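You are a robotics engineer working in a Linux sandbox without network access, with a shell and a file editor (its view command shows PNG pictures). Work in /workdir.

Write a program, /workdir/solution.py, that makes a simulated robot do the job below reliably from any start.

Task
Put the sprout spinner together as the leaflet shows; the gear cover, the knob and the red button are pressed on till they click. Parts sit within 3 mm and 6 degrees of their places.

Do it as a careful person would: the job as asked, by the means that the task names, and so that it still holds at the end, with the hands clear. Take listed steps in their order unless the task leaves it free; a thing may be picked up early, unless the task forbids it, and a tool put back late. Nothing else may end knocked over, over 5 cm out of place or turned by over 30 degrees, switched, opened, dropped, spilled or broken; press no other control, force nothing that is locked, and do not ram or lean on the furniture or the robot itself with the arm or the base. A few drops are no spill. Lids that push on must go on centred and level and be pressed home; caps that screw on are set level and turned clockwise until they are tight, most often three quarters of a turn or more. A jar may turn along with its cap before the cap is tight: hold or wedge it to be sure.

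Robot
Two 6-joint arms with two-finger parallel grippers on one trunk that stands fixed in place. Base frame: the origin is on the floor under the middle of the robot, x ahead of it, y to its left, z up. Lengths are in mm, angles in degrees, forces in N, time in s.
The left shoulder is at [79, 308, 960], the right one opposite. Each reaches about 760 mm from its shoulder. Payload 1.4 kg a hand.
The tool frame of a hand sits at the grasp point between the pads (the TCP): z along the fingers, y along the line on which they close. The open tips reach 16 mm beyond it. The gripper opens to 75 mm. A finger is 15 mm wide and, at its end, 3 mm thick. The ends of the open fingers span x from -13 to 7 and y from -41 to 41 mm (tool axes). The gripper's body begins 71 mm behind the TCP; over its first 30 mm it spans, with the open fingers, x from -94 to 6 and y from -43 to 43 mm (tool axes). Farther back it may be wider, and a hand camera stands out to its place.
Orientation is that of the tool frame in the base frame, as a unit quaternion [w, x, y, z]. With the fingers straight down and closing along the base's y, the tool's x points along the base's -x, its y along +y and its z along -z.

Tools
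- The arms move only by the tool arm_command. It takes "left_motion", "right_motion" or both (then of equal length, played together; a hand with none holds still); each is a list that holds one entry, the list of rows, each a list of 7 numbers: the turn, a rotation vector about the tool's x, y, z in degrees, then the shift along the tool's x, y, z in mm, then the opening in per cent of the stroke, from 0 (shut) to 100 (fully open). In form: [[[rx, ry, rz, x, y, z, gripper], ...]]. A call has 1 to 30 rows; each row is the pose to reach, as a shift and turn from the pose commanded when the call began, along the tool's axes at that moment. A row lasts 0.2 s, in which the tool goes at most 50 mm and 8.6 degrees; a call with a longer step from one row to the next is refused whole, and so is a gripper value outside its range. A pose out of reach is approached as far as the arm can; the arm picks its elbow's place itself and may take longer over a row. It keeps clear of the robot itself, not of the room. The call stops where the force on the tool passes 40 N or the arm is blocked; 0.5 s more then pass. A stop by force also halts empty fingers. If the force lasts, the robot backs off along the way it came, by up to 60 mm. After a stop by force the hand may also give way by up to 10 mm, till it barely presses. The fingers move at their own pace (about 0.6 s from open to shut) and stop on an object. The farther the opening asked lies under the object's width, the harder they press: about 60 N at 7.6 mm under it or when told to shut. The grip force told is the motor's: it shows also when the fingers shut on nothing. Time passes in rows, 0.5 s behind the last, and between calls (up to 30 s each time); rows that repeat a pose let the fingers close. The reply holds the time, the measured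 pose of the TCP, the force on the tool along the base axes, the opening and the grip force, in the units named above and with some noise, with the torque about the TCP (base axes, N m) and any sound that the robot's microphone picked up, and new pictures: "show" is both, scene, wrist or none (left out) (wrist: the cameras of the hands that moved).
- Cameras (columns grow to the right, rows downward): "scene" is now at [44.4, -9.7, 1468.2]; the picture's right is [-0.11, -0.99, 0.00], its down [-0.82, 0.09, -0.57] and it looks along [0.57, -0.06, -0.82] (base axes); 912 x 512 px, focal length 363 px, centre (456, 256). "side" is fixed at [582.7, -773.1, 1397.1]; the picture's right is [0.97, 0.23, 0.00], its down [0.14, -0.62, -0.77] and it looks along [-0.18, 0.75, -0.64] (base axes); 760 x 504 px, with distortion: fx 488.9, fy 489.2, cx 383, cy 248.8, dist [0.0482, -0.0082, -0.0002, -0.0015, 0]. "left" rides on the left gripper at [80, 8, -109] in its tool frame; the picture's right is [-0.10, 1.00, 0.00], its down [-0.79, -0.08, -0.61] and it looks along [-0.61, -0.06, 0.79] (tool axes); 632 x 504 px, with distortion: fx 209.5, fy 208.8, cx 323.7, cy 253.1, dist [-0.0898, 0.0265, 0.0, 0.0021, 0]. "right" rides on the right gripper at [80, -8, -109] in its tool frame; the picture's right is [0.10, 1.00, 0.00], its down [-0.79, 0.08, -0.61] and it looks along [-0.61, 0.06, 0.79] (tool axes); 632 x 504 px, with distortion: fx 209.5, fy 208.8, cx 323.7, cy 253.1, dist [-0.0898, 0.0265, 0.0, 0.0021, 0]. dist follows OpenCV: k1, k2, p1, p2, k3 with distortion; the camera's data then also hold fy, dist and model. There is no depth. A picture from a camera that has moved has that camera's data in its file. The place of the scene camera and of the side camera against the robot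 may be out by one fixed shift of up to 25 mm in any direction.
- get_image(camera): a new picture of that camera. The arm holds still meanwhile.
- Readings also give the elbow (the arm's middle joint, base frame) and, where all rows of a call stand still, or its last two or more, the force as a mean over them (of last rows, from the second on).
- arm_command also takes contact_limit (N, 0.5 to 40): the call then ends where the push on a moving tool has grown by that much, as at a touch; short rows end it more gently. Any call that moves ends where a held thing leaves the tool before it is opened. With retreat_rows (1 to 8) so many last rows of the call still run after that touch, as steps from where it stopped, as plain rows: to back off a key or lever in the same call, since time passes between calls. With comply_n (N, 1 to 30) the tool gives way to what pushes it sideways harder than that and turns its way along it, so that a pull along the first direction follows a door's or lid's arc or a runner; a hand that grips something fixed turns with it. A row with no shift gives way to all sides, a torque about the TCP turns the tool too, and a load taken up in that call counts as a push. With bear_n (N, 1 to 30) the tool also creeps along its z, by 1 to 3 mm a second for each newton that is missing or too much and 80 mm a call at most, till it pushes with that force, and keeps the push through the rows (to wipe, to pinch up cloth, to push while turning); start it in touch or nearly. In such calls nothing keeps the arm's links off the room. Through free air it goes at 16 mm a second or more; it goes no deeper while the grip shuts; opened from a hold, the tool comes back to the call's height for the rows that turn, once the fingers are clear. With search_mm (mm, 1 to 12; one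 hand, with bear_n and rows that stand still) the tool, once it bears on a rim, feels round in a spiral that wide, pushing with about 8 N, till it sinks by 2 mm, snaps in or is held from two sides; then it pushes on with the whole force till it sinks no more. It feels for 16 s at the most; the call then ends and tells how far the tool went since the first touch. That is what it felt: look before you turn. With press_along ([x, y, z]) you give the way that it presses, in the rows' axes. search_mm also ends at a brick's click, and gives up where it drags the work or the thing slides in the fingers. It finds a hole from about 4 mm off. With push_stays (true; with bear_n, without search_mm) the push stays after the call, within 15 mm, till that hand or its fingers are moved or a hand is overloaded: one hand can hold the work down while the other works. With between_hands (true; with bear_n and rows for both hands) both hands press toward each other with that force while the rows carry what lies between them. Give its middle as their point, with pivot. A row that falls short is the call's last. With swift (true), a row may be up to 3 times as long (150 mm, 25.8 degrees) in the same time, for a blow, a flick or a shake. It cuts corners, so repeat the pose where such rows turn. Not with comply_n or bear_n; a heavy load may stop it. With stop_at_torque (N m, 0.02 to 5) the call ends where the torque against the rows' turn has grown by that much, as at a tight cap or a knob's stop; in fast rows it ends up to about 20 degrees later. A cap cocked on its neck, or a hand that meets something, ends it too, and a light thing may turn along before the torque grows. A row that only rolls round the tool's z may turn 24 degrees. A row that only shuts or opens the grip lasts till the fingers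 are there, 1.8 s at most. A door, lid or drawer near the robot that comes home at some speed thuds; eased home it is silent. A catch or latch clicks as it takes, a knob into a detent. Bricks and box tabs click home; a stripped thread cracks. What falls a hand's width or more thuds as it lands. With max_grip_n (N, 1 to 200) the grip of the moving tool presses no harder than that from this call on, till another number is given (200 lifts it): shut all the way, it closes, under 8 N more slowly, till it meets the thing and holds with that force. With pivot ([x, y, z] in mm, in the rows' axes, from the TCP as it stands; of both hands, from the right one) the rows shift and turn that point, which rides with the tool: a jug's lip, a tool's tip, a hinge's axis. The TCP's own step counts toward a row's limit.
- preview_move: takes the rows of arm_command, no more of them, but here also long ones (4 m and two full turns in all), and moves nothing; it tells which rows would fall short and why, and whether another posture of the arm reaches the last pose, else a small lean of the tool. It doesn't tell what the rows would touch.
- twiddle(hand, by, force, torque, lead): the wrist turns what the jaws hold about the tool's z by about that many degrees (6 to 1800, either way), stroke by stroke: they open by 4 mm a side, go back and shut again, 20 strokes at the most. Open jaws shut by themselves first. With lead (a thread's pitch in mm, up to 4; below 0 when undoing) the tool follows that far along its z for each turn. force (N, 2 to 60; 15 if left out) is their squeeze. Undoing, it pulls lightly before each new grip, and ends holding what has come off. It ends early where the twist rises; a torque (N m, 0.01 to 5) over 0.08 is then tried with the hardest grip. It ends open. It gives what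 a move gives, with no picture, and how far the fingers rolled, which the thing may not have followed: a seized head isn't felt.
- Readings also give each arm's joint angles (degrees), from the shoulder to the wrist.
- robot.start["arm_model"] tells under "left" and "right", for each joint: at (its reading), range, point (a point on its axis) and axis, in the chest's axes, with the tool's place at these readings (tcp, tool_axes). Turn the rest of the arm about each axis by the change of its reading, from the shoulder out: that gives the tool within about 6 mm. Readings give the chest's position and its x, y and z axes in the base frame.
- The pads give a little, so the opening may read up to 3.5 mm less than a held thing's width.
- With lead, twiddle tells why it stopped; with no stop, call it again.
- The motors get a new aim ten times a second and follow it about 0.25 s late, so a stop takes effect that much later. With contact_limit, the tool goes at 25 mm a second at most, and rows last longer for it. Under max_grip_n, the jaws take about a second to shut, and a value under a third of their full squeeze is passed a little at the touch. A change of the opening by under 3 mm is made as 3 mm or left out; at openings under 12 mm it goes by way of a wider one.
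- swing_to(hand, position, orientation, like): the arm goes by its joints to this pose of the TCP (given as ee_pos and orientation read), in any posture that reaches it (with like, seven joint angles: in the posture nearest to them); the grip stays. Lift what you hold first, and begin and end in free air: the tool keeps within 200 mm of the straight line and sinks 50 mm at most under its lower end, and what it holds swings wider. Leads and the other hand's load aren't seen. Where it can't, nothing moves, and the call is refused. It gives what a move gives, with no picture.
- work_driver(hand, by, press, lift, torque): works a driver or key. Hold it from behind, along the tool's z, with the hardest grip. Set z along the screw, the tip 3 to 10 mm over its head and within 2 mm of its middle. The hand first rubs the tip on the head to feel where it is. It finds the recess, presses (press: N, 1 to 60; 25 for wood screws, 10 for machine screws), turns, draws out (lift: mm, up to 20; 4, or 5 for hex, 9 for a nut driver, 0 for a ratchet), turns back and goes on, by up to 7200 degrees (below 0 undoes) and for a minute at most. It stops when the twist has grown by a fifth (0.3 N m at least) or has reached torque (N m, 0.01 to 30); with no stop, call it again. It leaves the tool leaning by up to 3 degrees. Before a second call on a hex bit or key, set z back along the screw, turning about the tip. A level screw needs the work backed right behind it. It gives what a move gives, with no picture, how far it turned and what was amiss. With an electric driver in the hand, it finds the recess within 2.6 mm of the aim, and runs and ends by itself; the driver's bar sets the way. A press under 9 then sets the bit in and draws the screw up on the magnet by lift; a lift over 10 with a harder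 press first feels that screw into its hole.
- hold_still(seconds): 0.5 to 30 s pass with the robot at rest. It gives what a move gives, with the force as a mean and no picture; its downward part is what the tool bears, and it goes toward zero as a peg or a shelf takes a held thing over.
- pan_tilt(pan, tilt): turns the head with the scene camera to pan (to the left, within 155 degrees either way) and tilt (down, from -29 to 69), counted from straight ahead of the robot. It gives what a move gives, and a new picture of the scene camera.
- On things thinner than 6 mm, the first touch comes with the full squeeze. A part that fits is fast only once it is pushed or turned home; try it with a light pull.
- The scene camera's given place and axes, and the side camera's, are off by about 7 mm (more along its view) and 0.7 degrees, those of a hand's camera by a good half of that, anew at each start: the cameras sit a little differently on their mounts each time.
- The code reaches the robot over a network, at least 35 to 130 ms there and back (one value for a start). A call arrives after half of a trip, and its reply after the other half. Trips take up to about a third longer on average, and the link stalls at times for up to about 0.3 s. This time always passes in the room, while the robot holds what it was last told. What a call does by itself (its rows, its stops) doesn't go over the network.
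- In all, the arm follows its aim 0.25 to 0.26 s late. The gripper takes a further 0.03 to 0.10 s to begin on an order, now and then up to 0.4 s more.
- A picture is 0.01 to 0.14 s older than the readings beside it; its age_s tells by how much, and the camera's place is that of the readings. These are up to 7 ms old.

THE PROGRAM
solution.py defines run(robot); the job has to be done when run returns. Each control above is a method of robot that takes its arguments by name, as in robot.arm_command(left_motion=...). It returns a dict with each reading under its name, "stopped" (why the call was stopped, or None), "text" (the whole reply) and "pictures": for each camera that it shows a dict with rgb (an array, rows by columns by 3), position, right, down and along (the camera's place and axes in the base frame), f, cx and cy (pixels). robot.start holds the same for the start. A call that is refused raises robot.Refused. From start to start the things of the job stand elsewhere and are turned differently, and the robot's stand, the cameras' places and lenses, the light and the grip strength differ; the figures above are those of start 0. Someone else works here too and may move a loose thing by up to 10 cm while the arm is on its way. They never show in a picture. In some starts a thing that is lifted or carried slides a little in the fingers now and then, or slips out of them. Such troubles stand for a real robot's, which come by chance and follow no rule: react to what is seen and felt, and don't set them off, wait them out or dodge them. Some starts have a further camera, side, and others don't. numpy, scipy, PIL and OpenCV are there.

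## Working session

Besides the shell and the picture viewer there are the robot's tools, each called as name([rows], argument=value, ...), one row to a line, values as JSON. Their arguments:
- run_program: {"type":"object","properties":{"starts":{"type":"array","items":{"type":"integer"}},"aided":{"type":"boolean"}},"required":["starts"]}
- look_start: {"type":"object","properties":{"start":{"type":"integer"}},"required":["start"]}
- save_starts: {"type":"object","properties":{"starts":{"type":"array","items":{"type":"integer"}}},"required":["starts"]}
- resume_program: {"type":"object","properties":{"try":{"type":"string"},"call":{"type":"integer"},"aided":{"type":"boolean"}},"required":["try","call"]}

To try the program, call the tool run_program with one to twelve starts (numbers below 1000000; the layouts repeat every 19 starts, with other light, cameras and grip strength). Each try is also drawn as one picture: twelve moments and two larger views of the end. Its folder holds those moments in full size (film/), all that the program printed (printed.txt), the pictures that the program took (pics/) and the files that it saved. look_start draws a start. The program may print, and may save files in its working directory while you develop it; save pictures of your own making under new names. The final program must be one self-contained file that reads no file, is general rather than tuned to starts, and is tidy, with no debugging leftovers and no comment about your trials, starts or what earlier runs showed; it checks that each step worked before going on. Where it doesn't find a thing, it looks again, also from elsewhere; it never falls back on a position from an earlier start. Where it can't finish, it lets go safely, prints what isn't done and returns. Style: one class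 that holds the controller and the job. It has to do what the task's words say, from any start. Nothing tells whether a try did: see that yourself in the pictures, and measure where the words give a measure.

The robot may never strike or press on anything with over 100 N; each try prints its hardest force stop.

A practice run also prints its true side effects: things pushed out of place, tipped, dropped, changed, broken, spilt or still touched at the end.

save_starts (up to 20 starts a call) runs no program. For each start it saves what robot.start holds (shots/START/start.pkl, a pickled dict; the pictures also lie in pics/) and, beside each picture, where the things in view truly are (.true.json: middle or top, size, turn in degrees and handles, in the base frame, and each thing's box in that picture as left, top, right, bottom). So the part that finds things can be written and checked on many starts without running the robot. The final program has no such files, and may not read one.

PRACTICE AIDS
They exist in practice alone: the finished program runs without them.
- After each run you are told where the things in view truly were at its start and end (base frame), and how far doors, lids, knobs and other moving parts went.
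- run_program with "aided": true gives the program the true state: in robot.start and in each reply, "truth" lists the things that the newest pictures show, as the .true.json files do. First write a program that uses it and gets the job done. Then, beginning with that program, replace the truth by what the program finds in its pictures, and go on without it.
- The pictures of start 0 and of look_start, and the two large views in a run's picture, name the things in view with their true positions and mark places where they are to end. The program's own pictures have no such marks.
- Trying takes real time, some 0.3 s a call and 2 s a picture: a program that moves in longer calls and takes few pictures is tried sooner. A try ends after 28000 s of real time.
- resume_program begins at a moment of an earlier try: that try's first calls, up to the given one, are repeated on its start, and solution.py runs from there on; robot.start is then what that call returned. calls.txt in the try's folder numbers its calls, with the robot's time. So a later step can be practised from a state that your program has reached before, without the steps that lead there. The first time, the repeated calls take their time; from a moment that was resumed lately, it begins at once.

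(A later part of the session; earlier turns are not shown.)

```bash
cd /workdir; cat src/c_vision.py src/d_arm.py
```

```text
# ---------------------------------------------------------------- pictures

DARK = 25.0
COLOUR_METRIC = np.linalg.inv(0.3 ** 2 + 0.12 ** 2 * np.eye(3))
EDGE_NOISE = 0.7


def make_view(picture):
    axes = np.array([picture["right"], picture["down"], picture["along"]], float).T
    return Record(image=cv2.GaussianBlur(picture["rgb"].astype(np.float32), (0, 0), 0.6),
                  focal=np.array([picture["f"], picture.get("fy", picture["f"])]),
                  centre=np.array([picture["cx"], picture["cy"]]),
                  dist=np.array(picture.get("dist", np.zeros(5)), float),
                  told=pose(square_up(axes), picture["position"]))


def project(view, X):
    """Pixels of points in the camera's frame."""
    x, y = np.moveaxis(X[..., :2] / np.maximum(X[..., 2:], 1), -1, 0)
    k1, k2, p1, p2, k3 = view.dist
    r = np.minimum(x * x + y * y, 8)
    g = 1 + r * (k1 + r * (k2 + r * k3))
    bent = [x * g + 2 * p1 * x * y + p2 * (r + 2 * x * x), y * g + p1 * (r + 2 * y * y) + 2 * p2 * x * y]
    return np.stack(bent, -1) * view.focal + view.centre


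def rays(view, pixels):
    pixels = np.asarray(pixels, float)
    X = np.concatenate([(pixels - view.centre) / view.focal, np.ones(pixels.shape[:-1] + (1,))], -1)
    for _ in range(12):
        X[..., :2] += 0.8 * (pixels - project(view, X)) / view.focal
    return unit(X)


def sample(image, pixels):
    pixels = np.asarray(pixels, np.float32)
    return cv2.remap(image, pixels[..., 0], pixels[..., 1], cv2.INTER_LINEAR, borderMode=cv2.BORDER_REPLICATE)


def in_picture(view, X, margin=6):
    u, (rows, columns) = project(view, X), view.image.shape[:2]
    return (X[..., 2] > 15) & (u > margin).all(-1) & (u < (columns - margin, rows - margin)).all(-1)


def expected_edges(view, shape, T, others, up, limit=420):
    """The edges of a shape at T that the camera sees, and the step in colour that each should show.

    others holds (shape, pose) of what may stand before or behind it; all is in the camera's frame.
    """
    eye = inv(T)[:3, 3]
    P, tangent, N, bend = contours(shape, eye)
    chosen = np.nonzero(in_picture(view, apply(T, P)))[0]
    chosen = chosen[::1 + len(chosen) // (3 * limit)]
    start = P[chosen] + N[chosen] * 1.6 * shape.cell
    chosen = chosen[np.isinf(first_hit(shape, start, np.broadcast_to(eye, start.shape)))]
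    whole = len(chosen)
    for other, at in others:
        X = apply(inv(at) @ T, P[chosen] + N[chosen] * 0.4 + unit(eye - P[chosen]) * 3.0)
        chosen = chosen[np.isinf(first_hit(other, X, np.broadcast_to(inv(at)[:3, 3], X.shape)))]
    shown = len(chosen) / max(whole, 1)
    chosen = chosen[np.linspace(0, len(chosen) - 1, min(len(chosen), limit)).astype(int)]
    P, tangent, N, bend = P[chosen], tangent[chosen], N[chosen], bend[chosen, None]
    sight = unit(P - eye)
    right = np.cross(sight, tangent)
    clear = norm(right) > 0.35
    right = unit(right)
    across = np.cross(N, tangent)
    start = P + (N * 0.7 + right * np.sign((right * N).sum(1))[:, None]) * 1.6 * shape.cell
    depth, behind = np.full(len(P), 1.0), np.tile(TABLE, (len(P), 1)).astype(float)
    for other, at in [(shape, T), *others]:
        to = inv(at) @ T
        hit = first_hit(other, apply(to, start), apply(to, start + 300 * sight))
        behind[hit < depth] = other.colour * (0.75 if other is shape else 0.9)
        depth = np.minimum(depth, hit)
    colours = [behind.copy(), behind.copy()]
    for side in (-1, 1):
        normal = N * np.cos(bend) + side * across * np.sin(bend)
        spread = side * across * np.cos(bend) - N * np.sin(bend)
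        lit = shape.colour * (1 - shape.shading * np.minimum(1 - normal @ (T[:3, :3].T @ up), 1.3))[:, None]
        facing, on_right = (normal * sight).sum(1) < -0.03, (spread * right).sum(1) > 0
        colours[1][facing & on_right] = lit[facing & on_right]
        colours[0][facing & ~on_right] = lit[facing & ~on_right]
    step = np.log(colours[1] + DARK) - np.log(colours[0] + DARK)
    filters = step @ COLOUR_METRIC
    contrast = (filters * step).sum(1)
    good = clear & (contrast > 0.12)
    return Record(P=P[good], tangent=tangent[good], filters=(filters / (contrast[:, None] + 1e-9))[good],
                  trust=np.minimum(np.sqrt(contrast[good]) / 1.5, 1), shown=shown)


def edge_slopes(view, edges, T):
    """Pixels and normals of the edges, and how far a nudge of T moves each along its normal."""
    X = apply(T, edges.P)
    u = project(view, X)
    t = unit(project(view, X + 0.2 * edges.tangent @ T[:3, :3].T) - u)
    n = np.c_[-t[:, 1], t[:, 0]]
    G = np.stack([((project(view, X + 0.01 * e) - u) * n).sum(1) / 0.01 for e in np.eye(3)], 1)
    return u, n, np.c_[G, np.cross(X - T[:3, 3], G)]


def edge_response(view, edges, u, n, reach):
    """For each edge and each half pixel across it: the step found there, as a share of the expected one."""
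    offsets = np.arange(-reach - 1, reach + 1.01, 0.5)
    line = u[:, None] + offsets[:, None] * n[:, None]
    along = np.c_[n[:, 1], -n[:, 0]][:, None]
    colour = sum(sample(view.image, line + a * along) for a in (-0.7, 0.7)) / 2 + DARK
    if reach > 3:
        level = (np.log(colour) * edges.filters[:, None]).sum(2)
    else:
        level = (colour * (edges.filters / colour.mean(1))[:, None]).sum(2)
    return 1.6 * (level[:, 4:] - level[:, :-4])


def fit_edges(view, edges, T, prior, covariance, search=True):
    """The pose near the prior at which the edges lie on the picture's, with what the picture tells of it."""
    stiffness = np.linalg.inv(covariance)
    if search:
        spread, dice = np.linalg.cholesky(covariance), np.random.RandomState(0)
        for scale in (1.0, 0.55, 0.3, 0.15):
            u, n, J = edge_slopes(view, edges, T)
            pixels = scale * np.median(norm(J @ spread))
            if pixels < 0.45:
                break
            few, reach = slice(None, None, 1 + len(u) // 220), int(np.clip(3.5 * pixels, 4, 24))
            found = np.clip(edge_response(view, edges, u, n, reach)[few], 0, 0.7) * edges.trust[few, None]
            found = cv2.GaussianBlur(found.astype(np.float32), (0, 1), 0.3 + 0.5 * pixels)
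            tries = np.vstack([np.zeros(6), dice.randn(900, 6) @ spread.T * scale * 1.2])
            at = np.clip(np.rint((tries @ J[few].T + reach) * 2), 0, 4 * reach).astype(int)
            off = tries + gap(T, prior)
            score = found[np.arange(len(found)), at].mean(1) - 0.0015 * ((off @ stiffness) * off).sum(1)
            T = nudge(T, tries[score.argmax()])
    for width in (1.5, 1.0, 0.7, 0.7):
        u, n, J = edge_slopes(view, edges, T)
        found, offsets = edge_response(view, edges, u, n, 3), np.arange(-2.5, 2.6, 0.5)
        a, b, c = found[:, :-2], found[:, 1:-1], found[:, 2:]
        merit = np.where((b > a) & (b >= c) & (b > 0.08), np.minimum(b, 1) * np.exp(-(offsets / width) ** 2 / 4), 0)
        best = (np.arange(len(u)), merit.argmax(1))
        miss = (offsets + 0.25 * (a - c) / np.minimum(a - 2 * b + c, -1e-6))[best]
        strength = np.where(merit[best] > 0, np.clip(b[best] / 0.4 - 0.2, 0, 1), 0)
        step = np.zeros(6)
        for _ in range(3):
            left = miss - J @ step
            weight = edges.trust * strength / (1 + (left / (0.6 * width)) ** 2) ** 2
            told = J.T @ (J * weight[:, None]) / EDGE_NOISE ** 2
            pull = J.T @ (weight * miss) / EDGE_NOISE ** 2
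            step = np.linalg.solve(told + stiffness, pull - stiffness @ gap(T, prior))
        T = nudge(T, step)
    agree = edges.trust * strength * np.exp(-(miss - J @ step) ** 2 / 1.0)
    return Record(T=T, told=told, pull=pull - told @ step, quality=agree.sum() / edges.trust.sum())


def edge_support(view, edges, T, blur):
    """How much of the expected steps the picture shows within about blur pixels of the edges."""
    u, n, _ = edge_slopes(view, edges, T)
    found = np.clip(edge_response(view, edges, u, n, 4), 0, 0.7)
    near = np.exp(-0.5 * (np.arange(-4, 4.1, 0.5) / blur) ** 2)
    return (found @ near / near.sum() * edges.trust).sum(), edges.trust.sum()


def white_level(image):
    """The colour that walls and the table have in this camera."""
    pixels = image[::6, ::6].reshape(-1, 3) + 4
    bright, warm = pixels.mean(1), pixels[:, 0] / pixels[:, 2]
    chosen = (bright > np.percentile(bright, 55)) & (pixels.max(1) < 258)
    return np.median(pixels[chosen & (warm <= np.percentile(warm[chosen], 60))], 0)


def tint_masks(image, white):
    """The pixels of each colour. Grey plastic is bluer than a shadow, by a measure that the light on the wood gives."""
    level = np.log(image / white.astype(np.float32) + 0.06)
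    a, b, bright = level[..., 0] - level[..., 1], level[..., 1] - level[..., 2], (image / white).mean(2)
    wood, plain = (a > 0.09) & (b > a) & (b > 0.2) & (b < 0.62), (abs(a + 0.02) < 0.13) & (abs(b) < 0.18)
    lit = wood & (bright > 0.4)
    warmth = np.clip(np.median((a + b)[lit]), 0.47, 0.6) if lit.sum() > 2000 else 0.55
    dark = plain & (bright > 0.07) & (bright < 0.55)
    grey = dark & (cv2.dilate(tidy(dark & (a + b < 1.4 * warmth - 0.75), 2), np.ones((7, 7), np.uint8)) > 0)
    return {"green": (a < -0.04) & (b > 0.3), "yellow": (a > 0.05) & (a < 0.7) & (b > 0.62), "red": a > 0.8, "wood": wood,
            "grey": grey, "white": plain & ~grey & (bright > 0.42), "shade": plain & ~grey & (bright <= 0.42)}


def tidy(mask, size):
    """A mask without its specks."""
    return cv2.morphologyEx(mask.astype(np.uint8), cv2.MORPH_OPEN, np.ones((size, size), np.uint8))


def fit_board(view, T, covariance):
    """A rough pose of the board: all wood lies within its outline, and little of the white table."""
    _, labels, stats, _ = cv2.connectedComponentsWithStats(tidy(view.tints["wood"], 3))
    wood, spread = (labels > 0) & (stats[:, 4] > 0.3 * stats[1:, 4].max(initial=0))[labels], np.linalg.cholesky(covariance)
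    blurred = cv2.GaussianBlur(wood.astype(np.float32), (0, 0), 7)
    chance = (0.03 + 4 * blurred * (1 - blurred)).ravel().astype(float)
    row, column = np.divmod(np.random.RandomState(0).choice(wood.size, 2500, p=chance / chance.sum()), wood.shape[1])
    sights, worth = rays(view, np.c_[column, row]), (wood - 0.6 * view.tints["white"] - 0.2 * view.tints["shade"])[row, column]

    def misfit(x, blur):
        at, out = nudge(T, spread @ x), np.inf
        eye, ray = inv(at)[:3, 3], sights @ at[:3, :3]
        for level in (0, -BOARD[2]):
            far = (eye[2] - level) / np.maximum(-ray[:, 2:], 0.02)
            slope = np.hypot(1, ray[:, :2] / np.maximum(-ray[:, 2:], 0.02))
            out = np.minimum(out, ((abs(eye + far * ray)[:, :2] - BOARD[:2]) / (far * slope)).max(1) * view.focal[0])
        return x @ x - abs(worth) @ np.log(0.2 + expit(-np.sign(worth) * out / blur))

    x = np.zeros(6)
    for blur in (24, 12, 6, 3, 1.5):
        x = minimize(misfit, x, args=(blur,), options={"maxiter": 25, "eps": 1e-4}).x
    return nudge(T, spread @ x)


def patch_scores(view, mask, board, on_board, radius, height, length=0):
    """Places on the table, and how well a round or oblong patch of the mask shows at each."""
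    x, y = np.meshgrid(np.arange(-260.0, 300, 2), np.arange(-640.0, 640, 2))
    places = np.stack([x, y, 0 * x], -1)
    pixels = project(view, apply(board, places + height * UP))
    top, motley = (sample(m.astype(np.float32), pixels) for m in (mask, tidy(~np.any(list(view.tints.values()), 0), 2)))
    if on_board:
        top *= (abs(x) < BOARD[0] - 6) & (abs(y) < BOARD[1] - 6)
    u, v = 2 * np.mgrid[-50:51, -50:51]
    scores = []
    for t in np.arange(0, 180, 22.5 if length else 180) * DEG:
        r = np.hypot(np.maximum(abs(u * np.cos(t) + v * np.sin(t)) - length / 2, 0), v * np.cos(t) - u * np.sin(t))
        disc, around = r < radius, (r > radius + 7) & (r < radius + 22)
        scores.append(cv2.filter2D(top, -1, (disc / disc.sum() - 0.8 * around / around.sum()).astype(np.float32)))
    score = np.max(scores, 0) - cv2.GaussianBlur(motley, (0, 0), 10)
    return places, np.where((x > -BOARD[0] - 25) & (x < BOARD[0] + 20) & (abs(y) < 570), score, -1)


def outline_planes(view, mask, centre, radius):
    """Normals of planes through the camera that touch the patch of the mask nearest to centre, or None."""
    size = view.focal[0] * radius / norm(centre)
    joined = cv2.morphologyEx(mask.astype(np.uint8), cv2.MORPH_CLOSE, np.ones((3, 3), np.uint8))
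    _, labels, stats, middles = cv2.connectedComponentsWithStats(cv2.morphologyEx(joined, cv2.MORPH_OPEN, np.ones((2, 2), np.uint8)))
    off = norm(middles - project(view, centre)) / (size + 25)
    merit = np.where(off < 1.5, np.minimum(stats[:, 4] / size ** 2, 1) * np.exp(-off ** 2), 0)[1:]
    if not len(merit) or merit.max() < 0.08:
        return None
    corners = cv2.convexHull(np.argwhere(labels == 1 + merit.argmax())[:, ::-1].astype(np.float32))[:, 0]
    sights = rays(view, corners - 0.5 + 0.3 * unit(corners - corners.mean(0)))
    axis = unit(sights.mean(0))
    t = np.arange(24) * np.pi / 12
    out = np.c_[np.cos(t), np.sin(t), 0 * t] @ turn_onto(UP, axis).T
    return unit(out - np.outer(((sights / (sights @ axis)[:, None]) @ out.T).max(0), axis))


def fit_outlines(part, normals, offsets):
    """Poses at which the part touches these planes (normal . x = offset), each with its misfit in mm."""
    corners = part.hull[::1 + len(part.hull) // 160]

    def misfit(R):
        reach = offsets - np.concatenate([(normals @ some @ corners.T).max(2) for some in np.array_split(R, 1 + len(R) // 200)])
        weight = np.ones_like(reach)
        for _ in range(3):
            A = normals.T * weight[:, None]
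            p = np.linalg.solve(A @ normals + 1e-6 * np.eye(3), A @ reach[..., None])[..., 0]
            weight = 1 / (1 + (reach - p @ normals.T) ** 2)
        return -np.log(weight).mean(1), p

    n = np.arange(150)
    height, about = 1 - 2 * n / 149, n * 2.39996
    ups = np.c_[np.sqrt(1 - height ** 2) * np.cos(about), np.sqrt(1 - height ** 2) * np.sin(about), height]
    spins = range(0, 360, 15) if part.symmetry == 360 else [0]
    R = np.array([turn_onto(UP, up) for up in ups])[:, None] @ np.array([rz(spin) for spin in spins])
    R, dice, found = R.reshape(-1, 3, 3), np.random.RandomState(0), []
    cost = misfit(R)[0]
    for k in range(6):
        best = R[cost.argmin() if k else cost[:len(spins)].argmin()]
        like = (R * best).sum((1, 2)) > 2.5 if part.symmetry == 360 else R[:, :, 2] @ best[:, 2] > 0.75
        cost[like] = np.inf
        for scale in (7, 4, 2, 1):
            tries = Rotation.from_rotvec(np.vstack([np.zeros(3), dice.randn(40, 3)]) * scale * DEG).as_matrix() @ best
            value, p = misfit(tries)
            best, entry = tries[value.argmin()], (np.sqrt(value.min()), pose(tries[value.argmin()], p[value.argmin()]))
        found.append(entry)
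    return sorted(found, key=lambda entry: entry[0])


# ---------------------------------------------------------------- arms (joint angles in radians)

AXES = (2, 1, 1, 1, 0, 2)


def turns(axis, angles):
    """Poses turned about the x, y or z axis by each of the angles."""
    T = np.tile(np.eye(4), np.shape(angles) + (1, 1))
    i, j = (axis + 1) % 3, (axis + 2) % 3
    T[..., i, i] = T[..., j, j] = np.cos(angles)
    T[..., j, i], T[..., i, j] = np.sin(angles), -np.sin(angles)
    return T


def make_arm(model, chest):
    """Link lengths and joint limits, with the angles counted from the arm stretched upward."""
    at, limits, points, axes = (np.delete(np.array(model[k], float), 2, 0) for k in ("at", "range", "point", "axis"))
    points += chest
    tool = pose(square_up(np.array(model["tool_axes"]).T), np.add(model["tcp"], chest))
    wrist = points[4] + axes[4] * ((points[5] - points[4]) @ axes[4])
    lengths = norm(np.diff([*points[1:4], wrist], axis=0))
    links = [shift(*points[0, :2], points[1, 2]), shift(norm((points[1] - points[0])[:2])),
             *[shift(z=length) for length in lengths], np.eye(4), shift(*-apply(inv(tool), wrist))]
    arm = Record(links=links, lengths=lengths)
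    q = solve_arm(arm, tool)
    sense = np.sign((joint_axes(arm, q)[0] * axes).sum(1))
    arm.low, arm.high = np.sort(q[:, None] + sense[:, None] * (limits - at[:, None]) * DEG).T + [[3 * DEG], [-3 * DEG]]
    arm.low[2] = 27 * DEG
    return arm


def arm_frames(arm, q):
    frames = [np.eye(4)]
    for k, axis in enumerate(AXES):
        frames.append(frames[-1] @ arm.links[k] @ turns(axis, q[..., k]))
    return frames[1:] + [frames[-1] @ arm.links[6]]


def joint_axes(arm, q):
    """The joints' axes, and the nudge of the tool for a turn of each joint."""
    frames = arm_frames(arm, q)
    axes = np.array([T[:3, axis] for T, axis in zip(frames, AXES)])
    levers = frames[-1][:3, 3] - np.array(frames[:6])[:, :3, 3]
    return axes, np.c_[np.cross(axes, levers), axes].T


def solve_arm(arm, T):
    """Joint angles for tool poses; out of reach, the elbow comes out straight."""
    upper, fore, link = arm.lengths
    x, y, z = np.moveaxis((T @ inv(arm.links[6]))[..., :3, 3] - arm.links[0][:3, 3], -1, 0)
    swing = np.arctan2(y, x)
    R = turns(2, -swing) @ T
    pitch = np.arctan2(R[..., 0, 2], R[..., 2, 2]) % (2 * np.pi)
    out, up = np.hypot(x, y) - arm.links[1][0, 3] - link * np.sin(pitch), z - link * np.cos(pitch)
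    elbow = np.arccos(np.clip((out ** 2 + up ** 2 - upper ** 2 - fore ** 2) / (2 * upper * fore), -1, 1))
    shoulder = np.arctan2(out, up) - np.arctan2(fore * np.sin(elbow), upper + fore * np.cos(elbow))
    return np.stack([swing, shoulder, elbow, pitch - shoulder - elbow, -np.arcsin(np.clip(R[..., 1, 2], -1, 1)),
                     np.arctan2(R[..., 1, 0], R[..., 1, 1])], -1)


def slack(arm, q, roll=0):
    """Degrees left to the nearest joint limit, with some more kept for the last joint."""
    return (np.minimum(q - arm.low, arm.high - q) / DEG - (0, 0, 0, 0, 0, roll)).min(-1)


def tool_poses(arm, q):
    return arm_frames(arm, np.asarray(q))[-1]


def aimed(p, yaw, pitch, roll=0):
    """The tool at p with the fingers pitched from straight down toward the heading yaw."""
    return pose(rz(yaw) @ rot([0, (180 - pitch) * DEG, 0]) @ rot([roll * DEG, 0, 0]), p)


def raised(T, height):
    T = np.array(T)
    T[..., 2, 3] += height
    return T


def efforts(arm, path, pace):
    """How many rows each step of a path of joint angles takes, at pace mm a row."""
    T = tool_poses(arm, path)
    turned = np.arccos(np.clip(((T[1:, :3, :3] * T[:-1, :3, :3]).sum((1, 2)) - 1) / 2, -1, 1)) / DEG
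    return np.maximum(norm(np.diff(T[:, :3, 3], axis=0)) / pace, turned / min(7.5, pace / 2))


def paced(arm, path, pace):
    """A path of joint angles in rows of at most pace mm, eased at both ends."""
    effort = np.r_[0, np.cumsum(efforts(arm, path, pace) + 1e-9)]
    rows = int(effort[-1]) + 3
    speed = np.minimum(np.minimum(np.arange(rows), np.arange(rows)[::-1]) / 3 + 1 / 3, 1)
    return np.stack([np.interp(np.cumsum(speed) / speed.sum() * effort[-1], effort, joint) for joint in np.transpose(path)], 1)
```

```bash
cd /workdir; cat src/e_belief.py src/f_motion.py
```

```text
# ---------------------------------------------------------------- the job

SIDES = {"left": 1, "right": -1}
STIFFNESS = np.array([80.0, 80, 80, 10, 10, 10]) * 1000
PLAY = np.array([0.15, 0.1, 0.1, 0.12, 0.12, 0.12]) * DEG
PLAY_SPAN = np.array([2.5, 15, 15, 15, 8, 8]) * DEG
VIEWS = ("last view", "older view", "oldest view")


def cheapest(plans):
    return min(filter(None, plans), key=lambda plan: plan.cost, default=None)


class Mishap(Exception):
    """A step did not work out; the job goes on with a fresh look."""


class Assembler:
    """Keeps track of arms, cameras and parts in one Kalman filter, and builds the spinner with it."""

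    def __init__(self, robot):
        self.robot, self.reply, self.parts = robot, robot.start, make_parts()
        self.clicked = self.stack_lost = False
        self.board = make_shape([box(-BOARD[0], BOARD[0], -BOARD[1], BOARD[1], -BOARD[2], 0)], WOOD, 2.0)
        self.ring, self.ring_field = make_shape([RING], WOOD, 0.5), make_field([RING], 1.5)
        self.glass = make_shape([lathe([(0, 0), (64, 0), (75, 76), (0, 76)])], WHITE, 2.0)
        self.fingers = {sign: finger_shape(sign) for sign in (-1, 1)}
        self.palm = make_shape([box(-95, 10, -45, 45, -200, -60)], BLACK, 2.5)
        self.nodes, self.known, self.placed, self.white, self.views, self.arms = {}, set(), [], {}, [], {}
        self.P = np.zeros((6 * 23, 6 * 23))
        for side in SIDES:
            arm = self.arms[side] = make_arm(robot.start["arm_model"][side], robot.start["chest position"])
            arm.q = arm.aim = solve_arm(arm, self.told_pose(side))
            arm.lag, arm.held, arm.opening, arm.unsure = np.zeros(6), None, 75.0, False
            arm.width = robot.start[side + "_gripper_width"]
            self.add(side + " base", None, np.eye(4), np.zeros((6, 6)))
            lever = carry(-arm.links[0][:3, 3])
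            self.loosen(side + " base", lever @ np.diag([9, 4, 3, 0.3 * DEG, 0.7 * DEG, 0.3 * DEG]) ** 2 @ lever.T)
            self.add(side + " offsets", None, np.zeros(6), np.diag([0.8, 0.8, 0.8, 3, 3, 3]) ** 2 * DEG ** 2)
            self.add(side + " play", None, np.zeros(6), np.diag(PLAY ** 2))
            mount = inv(self.told_pose(side)) @ make_view(robot.start["pictures"][side]).told
            self.add(side + " camera", side, mount, twice(mount) @ doubt(2.5, 7, 0.45, 0.45) @ twice(mount).T)
        self.add("scene camera", None, make_view(robot.start["pictures"]["scene"]).told, doubt(16, 16, 0.8, 0.8))

    # ------------------------------------------------------------ the filter: a tree of frames with their errors

    def add(self, name, parent, value, covariance):
        """Starts a frame (or six joint angles) anew, with an error of its own."""
        slot = self.nodes[name].slot if name in self.nodes else slice(6 * len(self.nodes), 6 * len(self.nodes) + 6)
        self.nodes[name] = Record(slot=slot, parent=parent, value=value)
        self.P[slot] = self.P[:, slot] = 0
        self.P[slot, slot] = covariance

    def loosen(self, name, covariance):
        slot = self.nodes[name].slot
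        self.P[slot, slot] += covariance

    def locate(self, name):
        """A frame's pose in the room, and how it depends on all errors."""
        if name is None:
            return np.eye(4), np.zeros((6, len(self.P)))
        if name in self.arms:
            q = self.arms[name].q + self.joint_errors(name)
            parent, local, own = name + " base", tool_poses(self.arms[name], q), joint_axes(self.arms[name], q)[1]
            slots = [self.nodes[name + " offsets"].slot, self.nodes[name + " play"].slot]
        else:
            node = self.nodes[name]
            parent, local, own, slots = node.parent, node.value, np.eye(6), [node.slot]
        above, J = self.locate(parent)
        J = carry(above[:3, :3] @ local[:3, 3]) @ J
        for slot in slots:
            J[:, slot] += twice(above) @ own
        return above @ local, J

    def relative(self, name, frame):
        (A, Ja), (B, Jb) = self.locate(name), self.locate(frame)
        return inv(B) @ A, twice(B).T @ (Ja - carry(A[:3, 3] - B[:3, 3]) @ Jb)

    def at(self, name, frame=None):
        return self.relative(name, frame)[0]

    def attach(self, name, parent, like=None):
        """Makes a frame ride on another one from now on, where it (or the frame like) is."""
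        T, J = self.relative(like or name, parent)
        if name not in self.nodes:
            self.add(name, parent, T, 0)
        change = np.eye(len(self.P))
        change[self.nodes[name].slot] = J
        self.P = change @ self.P @ change.T
        self.nodes[name] = Record(slot=self.nodes[name].slot, parent=parent, value=T)

    def absorb(self, name, frame, T, told, pull=0.0):
        """Takes in that one frame lies at T in another, given the information matrix and what still pulls at T."""
        start, step = dict(self.nodes), np.zeros(len(self.P))
        for _ in range(3):
            now, J = self.relative(name, frame)
            gain = self.P @ J.T @ np.linalg.inv(np.eye(6) + told @ J @ self.P @ J.T)
            step = gain @ (told @ (gap(T, now) + J @ step) + pull)
            for key, node in start.items():
                value = node.value + step[node.slot] if node.value.ndim == 1 else nudge(node.value, step[node.slot])
                self.nodes[key] = Record(slot=node.slot, parent=node.parent, value=value)
        P = self.P - gain @ told @ J @ self.P
        self.P = (P + P.T) / 2

    def assume(self, name, frame, T, covariance):
        self.absorb(name, frame, T, np.linalg.inv(covariance))

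    def forget(self, side, moved):
        """The farther the joints move, the less is known of how their play lies."""
        kept, play = np.exp(-moved / PLAY_SPAN), self.nodes[side + " play"]
        self.P[play.slot] *= kept[:, None]
        self.P[:, play.slot] *= kept
        self.loosen(side + " play", np.diag((1 - kept ** 2) * PLAY ** 2))
        self.loosen(side + " offsets", np.diag(1 - np.exp(-moved / DEG / 10)) * (0.04 * DEG) ** 2)
        play.value = play.value * kept

    def joint_errors(self, side):
        return self.nodes[side + " offsets"].value + self.nodes[side + " play"].value

    def joints(self, side, T):
        """The readings at which the tool truly is at T."""
        return solve_arm(self.arms[side], inv(self.nodes[side + " base"].value) @ T) - self.joint_errors(side)

    def tools(self, side, q):
        return self.nodes[side + " base"].value @ tool_poses(self.arms[side], q + self.joint_errors(side))

    # ------------------------------------------------------------ moving

    def told_pose(self, side):
        w, x, y, z = self.reply[side + "_orientation"]
        return pose(Rotation.from_quat([x, y, z, w]).as_matrix(), self.reply[side + "_ee_pos"])

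    def read(self, reply):
        self.reply = reply
        self.clicked |= any(sound in str(reply.get("heard")) for sound in ("snap", "click"))
        for side, arm in self.arms.items():
            q = solve_arm(arm, self.told_pose(side))
            self.forget(side, np.maximum(abs(q - arm.q) - 0.08 * DEG, 0))
            arm.q, arm.width, arm.force = q, reply[side + "_gripper_width"], np.array(reply[side + "_wrist_force"])

    def command(self, control, **arguments):
        try:
            self.read(control(**arguments))
        except self.robot.Refused as refusal:
            raise Mishap(f"a move was refused: {refusal}") from None

    def play(self, side, aims, **options):
        """Sends rows of aims for the joints; a stop is a mishap."""
        arm = self.arms[side]
        path = np.vstack([arm.aim, aims])
        aims = np.vstack([np.linspace(a, b, 2 + int(n))[1:] for a, b, n in zip(path, path[1:], efforts(arm, path, 45))])
        for first in range(0, len(aims), 30):
            some = aims[first:first + 30]
            rows = [[*rotvec(T) / DEG, *T[:3, 3], arm.opening / 0.75]
                    for T in inv(tool_poses(arm, arm.aim)) @ tool_poses(arm, some)]
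            last = options if first + 30 >= len(aims) else {}
            self.command(self.robot.arm_command, **{side + "_motion": [np.round(rows, 4).tolist()]}, **last)
            arm.aim = some[-1]
            if self.reply["stopped"] or "out of reach" in self.reply["text"]:
                arm.aim, arm.unsure = arm.q, True
                raise Mishap(f"the {side} arm was stopped: {self.reply['stopped'] or 'out of reach'}")

    def line(self, side, start, goal):
        """Joint readings along the straight way between two tool poses."""
        way = gap(goal, start)
        return self.joints(side, np.array([nudge(start, way * share) for share in np.linspace(0, 1, 12)]))

    def within_limits(self, side, q):
        arm = self.arms[side]
        return np.clip(q, arm.low - 1.5 * DEG, arm.high + 1.5 * DEG)

    def glide(self, side, way, pace, **options):
        """Shifts the aim straight along a short way, so that joints that need not move stay as they are."""
        arm, start = self.arms[side], self.tools(side, self.arms[side].aim - self.arms[side].lag)
        path = self.within_limits(side, self.line(side, start, nudge(start, np.r_[way, 0, 0, 0])) + arm.lag)
        rows = paced(arm, path, pace)
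        self.play(side, np.vstack([rows, rows[-1]]), **options)

    def grip(self, side, opening, **options):
        arm = self.arms[side]
        arm.opening = opening
        self.play(side, np.array([arm.aim] * 4), **options)

    def route(self, side, goal):
        """Legs of joint readings that lead up, over whatever stands in the way, and down to the goal."""
        arm, best = self.arms[side], None
        start = self.tools(side, arm.aim - arm.lag)
        for height in min(start[2, 3], goal[2, 3]) + np.arange(0, 300, 15):
            up, down = (self.within_limits(side, self.line(side, T, raised(T, max(height - T[2, 3], 0)))) for T in (start, goal))
            over = np.linspace(up[-1], down[-1], 30)
            room = self.room(side, self.tools(side, over), max(arm.width, arm.opening)).min()
            if best is None or room > best[0] + 1:
                best = room, [leg for leg in (up, over, down[::-1]) if abs(leg[-1] - leg[0]).max() > 1e-4]
            if room > 13:
                break
        if best[0] < 3:
            raise Mishap(f"no free way for the {side} hand")
        return best[1]

    def travel(self, side, goal, **options):
        arm = self.arms[side]
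        self.regain(side)
        rows = [arm.aim[None]]
        for leg in self.route(side, goal):
            upright = norm(np.diff(tool_poses(arm, leg[[0, -1]])[:, :2, 3], axis=0)) < 3
            rows.append(paced(arm, self.within_limits(side, leg + arm.lag), 15 if upright else 25 if arm.held else 35))
        self.play(side, np.vstack([*rows, rows[-1][-1], rows[-1][-1]]), **options)
        arm.unsure = abs(arm.aim - arm.q).max() > 3.5 * DEG
        self.regain(side)

    def park(self, side, **options):
        goal = aimed((400, 370 * SIDES[side], 1120), 10 * SIDES[side], 62)
        if options or norm(gap(goal, self.at(side))[:3]) > 40:
            self.travel(side, goal, **options)

    def miss(self, side, goal, point):
        """How far a point that rides with the tool is beside its goal, with a share for the tool's turn."""
        now = self.at(side)
        return max(norm((apply(goal, point) - apply(now, point))[:2]), norm(gap(goal, now)[3:]) / DEG / 2.5)

    def settle(self, side, goal, point, tolerance):
        """Brings the tool exactly to the goal: the sticky joints always come from the same side, and their lag is learnt."""
        arm, target = self.arms[side], self.joints(side, goal)
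        away = self.joints(side, raised(goal, 8)) - target
        away += np.array([0.6, 0, np.copysign(0.6, away[2]), 0, 1.0, 1.5]) * DEG
        shares = np.array([0.5, 1, 1, 0.7, 0.4, 0.2, 0.08, 0, 0])[:, None]
        for attempt in range(6):
            aim = target + arm.lag
            aims = aim + shares * away
            aims[0] = (arm.aim + aims[1]) / 2
            self.play(side, self.within_limits(side, aims))
            self.forget(side, abs(away))
            arm.lag = np.clip(arm.lag + (target - arm.q) * (0.6 if attempt else 0.9), -4 * DEG, 4 * DEG)
            if self.miss(side, goal, point) < tolerance * (1 + attempt / 5):
                break
        arm.lag = arm.aim - arm.q

    def overdrive(self, side):
        """How far the aim lies below the tool, beyond its usual lag."""
        arm = self.arms[side]
        return self.at(side)[2, 3] - self.tools(side, arm.aim - arm.lag)[2, 3]

    def descend(self, side, depth, pace):
        """Goes straight down by depth, or till something holds the tool up; gives what is left of the way."""
        level = self.at(side)[2, 3] - depth
        for _ in range(6):
            self.glide(side, -(depth + 0.8) * UP, pace)
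            depth, pace = self.at(side)[2, 3] - level, 1.5
            if depth < 0.3 or self.overdrive(side) > 7:
                break
        return depth

    def lift(self, side, height, pace, **options):
        """Eases off any push and goes straight up by about this height."""
        level = self.at(side)[2, 3] + height
        for _ in range(4):
            self.glide(side, max(level - self.at(side)[2, 3] + self.overdrive(side) + 3, 5) * UP, pace, **options)
            if self.at(side)[2, 3] > level - 4:
                break

    def sink(self, side):
        """Lowers the tool as long as it follows, and leaves it lightly pressed."""
        for _ in range(9):
            if self.overdrive(side) > 7:
                break
            self.glide(side, -np.clip(9 - self.overdrive(side), 3, 5) * UP, 1.5)

    def swivel(self, side, axis, spins):
        """Turns the tool through these degrees about the upright through a point, as far as there is room."""
        arm = self.arms[side]
        turned = shift(*axis) @ turns(2, spins * DEG) @ shift(*-axis)
        q = self.joints(side, turned @ self.tools(side, arm.aim - arm.lag))
        room = self.room(side, turned @ self.at(side), arm.width, load=False)
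        bad = spins[(slack(arm, q) < 0) | (room < min(room[0] - 0.5, 1))]
        q = q[(spins < bad[bad > 0].min(initial=99)) & (spins > bad[bad < 0].max(initial=-99))]
        self.play(side, np.vstack([q, q[-1]]) + arm.lag)

    def push(self, side, force):
        """Presses straight down on what the hand already touches, and eases off again."""
        arm = self.arms[side]
        extra = joint_axes(arm, arm.q)[1].T @ np.r_[-force * UP, 0, 0, 0] / STIFFNESS
        self.play(side, arm.aim + np.r_[np.linspace(0.1, 1, 10), 1, 1, 1, np.linspace(0.8, 0, 5), 0][:, None] * extra)

    def feel(self, side, width):
        """Lets the robot feel round for a hole under the held part, and eases off after it."""
        arm, down = self.arms[side], -UP @ self.at(side)[:3, :3]
        rows = [[0, 0, 0, 0, 0, 0, arm.opening / 0.75]] * 5
        self.command(self.robot.arm_command, **{side + "_motion": [rows]}, bear_n=9, search_mm=width, press_along=down.tolist())
        arm.aim, arm.unsure = self.joints(side, raised(self.at(side), -np.clip(arm.force[2], 8, 12))) + arm.lag, True

    def regain(self, side):
        """Gives the arm a known aim again where it has lost it, in free air."""
        arm, T = self.arms[side], self.told_pose(side)
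        if arm.unsure:
            x, y, z, w = Rotation.from_matrix(T[:3, :3]).as_quat()
            aim = arm.q
            self.command(self.robot.swing_to, hand=side, position=T[:3, 3].tolist(), orientation=[w, x, y, z],
                         like=self.reply[side + "_joint angles"])
            arm.aim, arm.unsure, arm.lag = aim, False, np.zeros(6)
```

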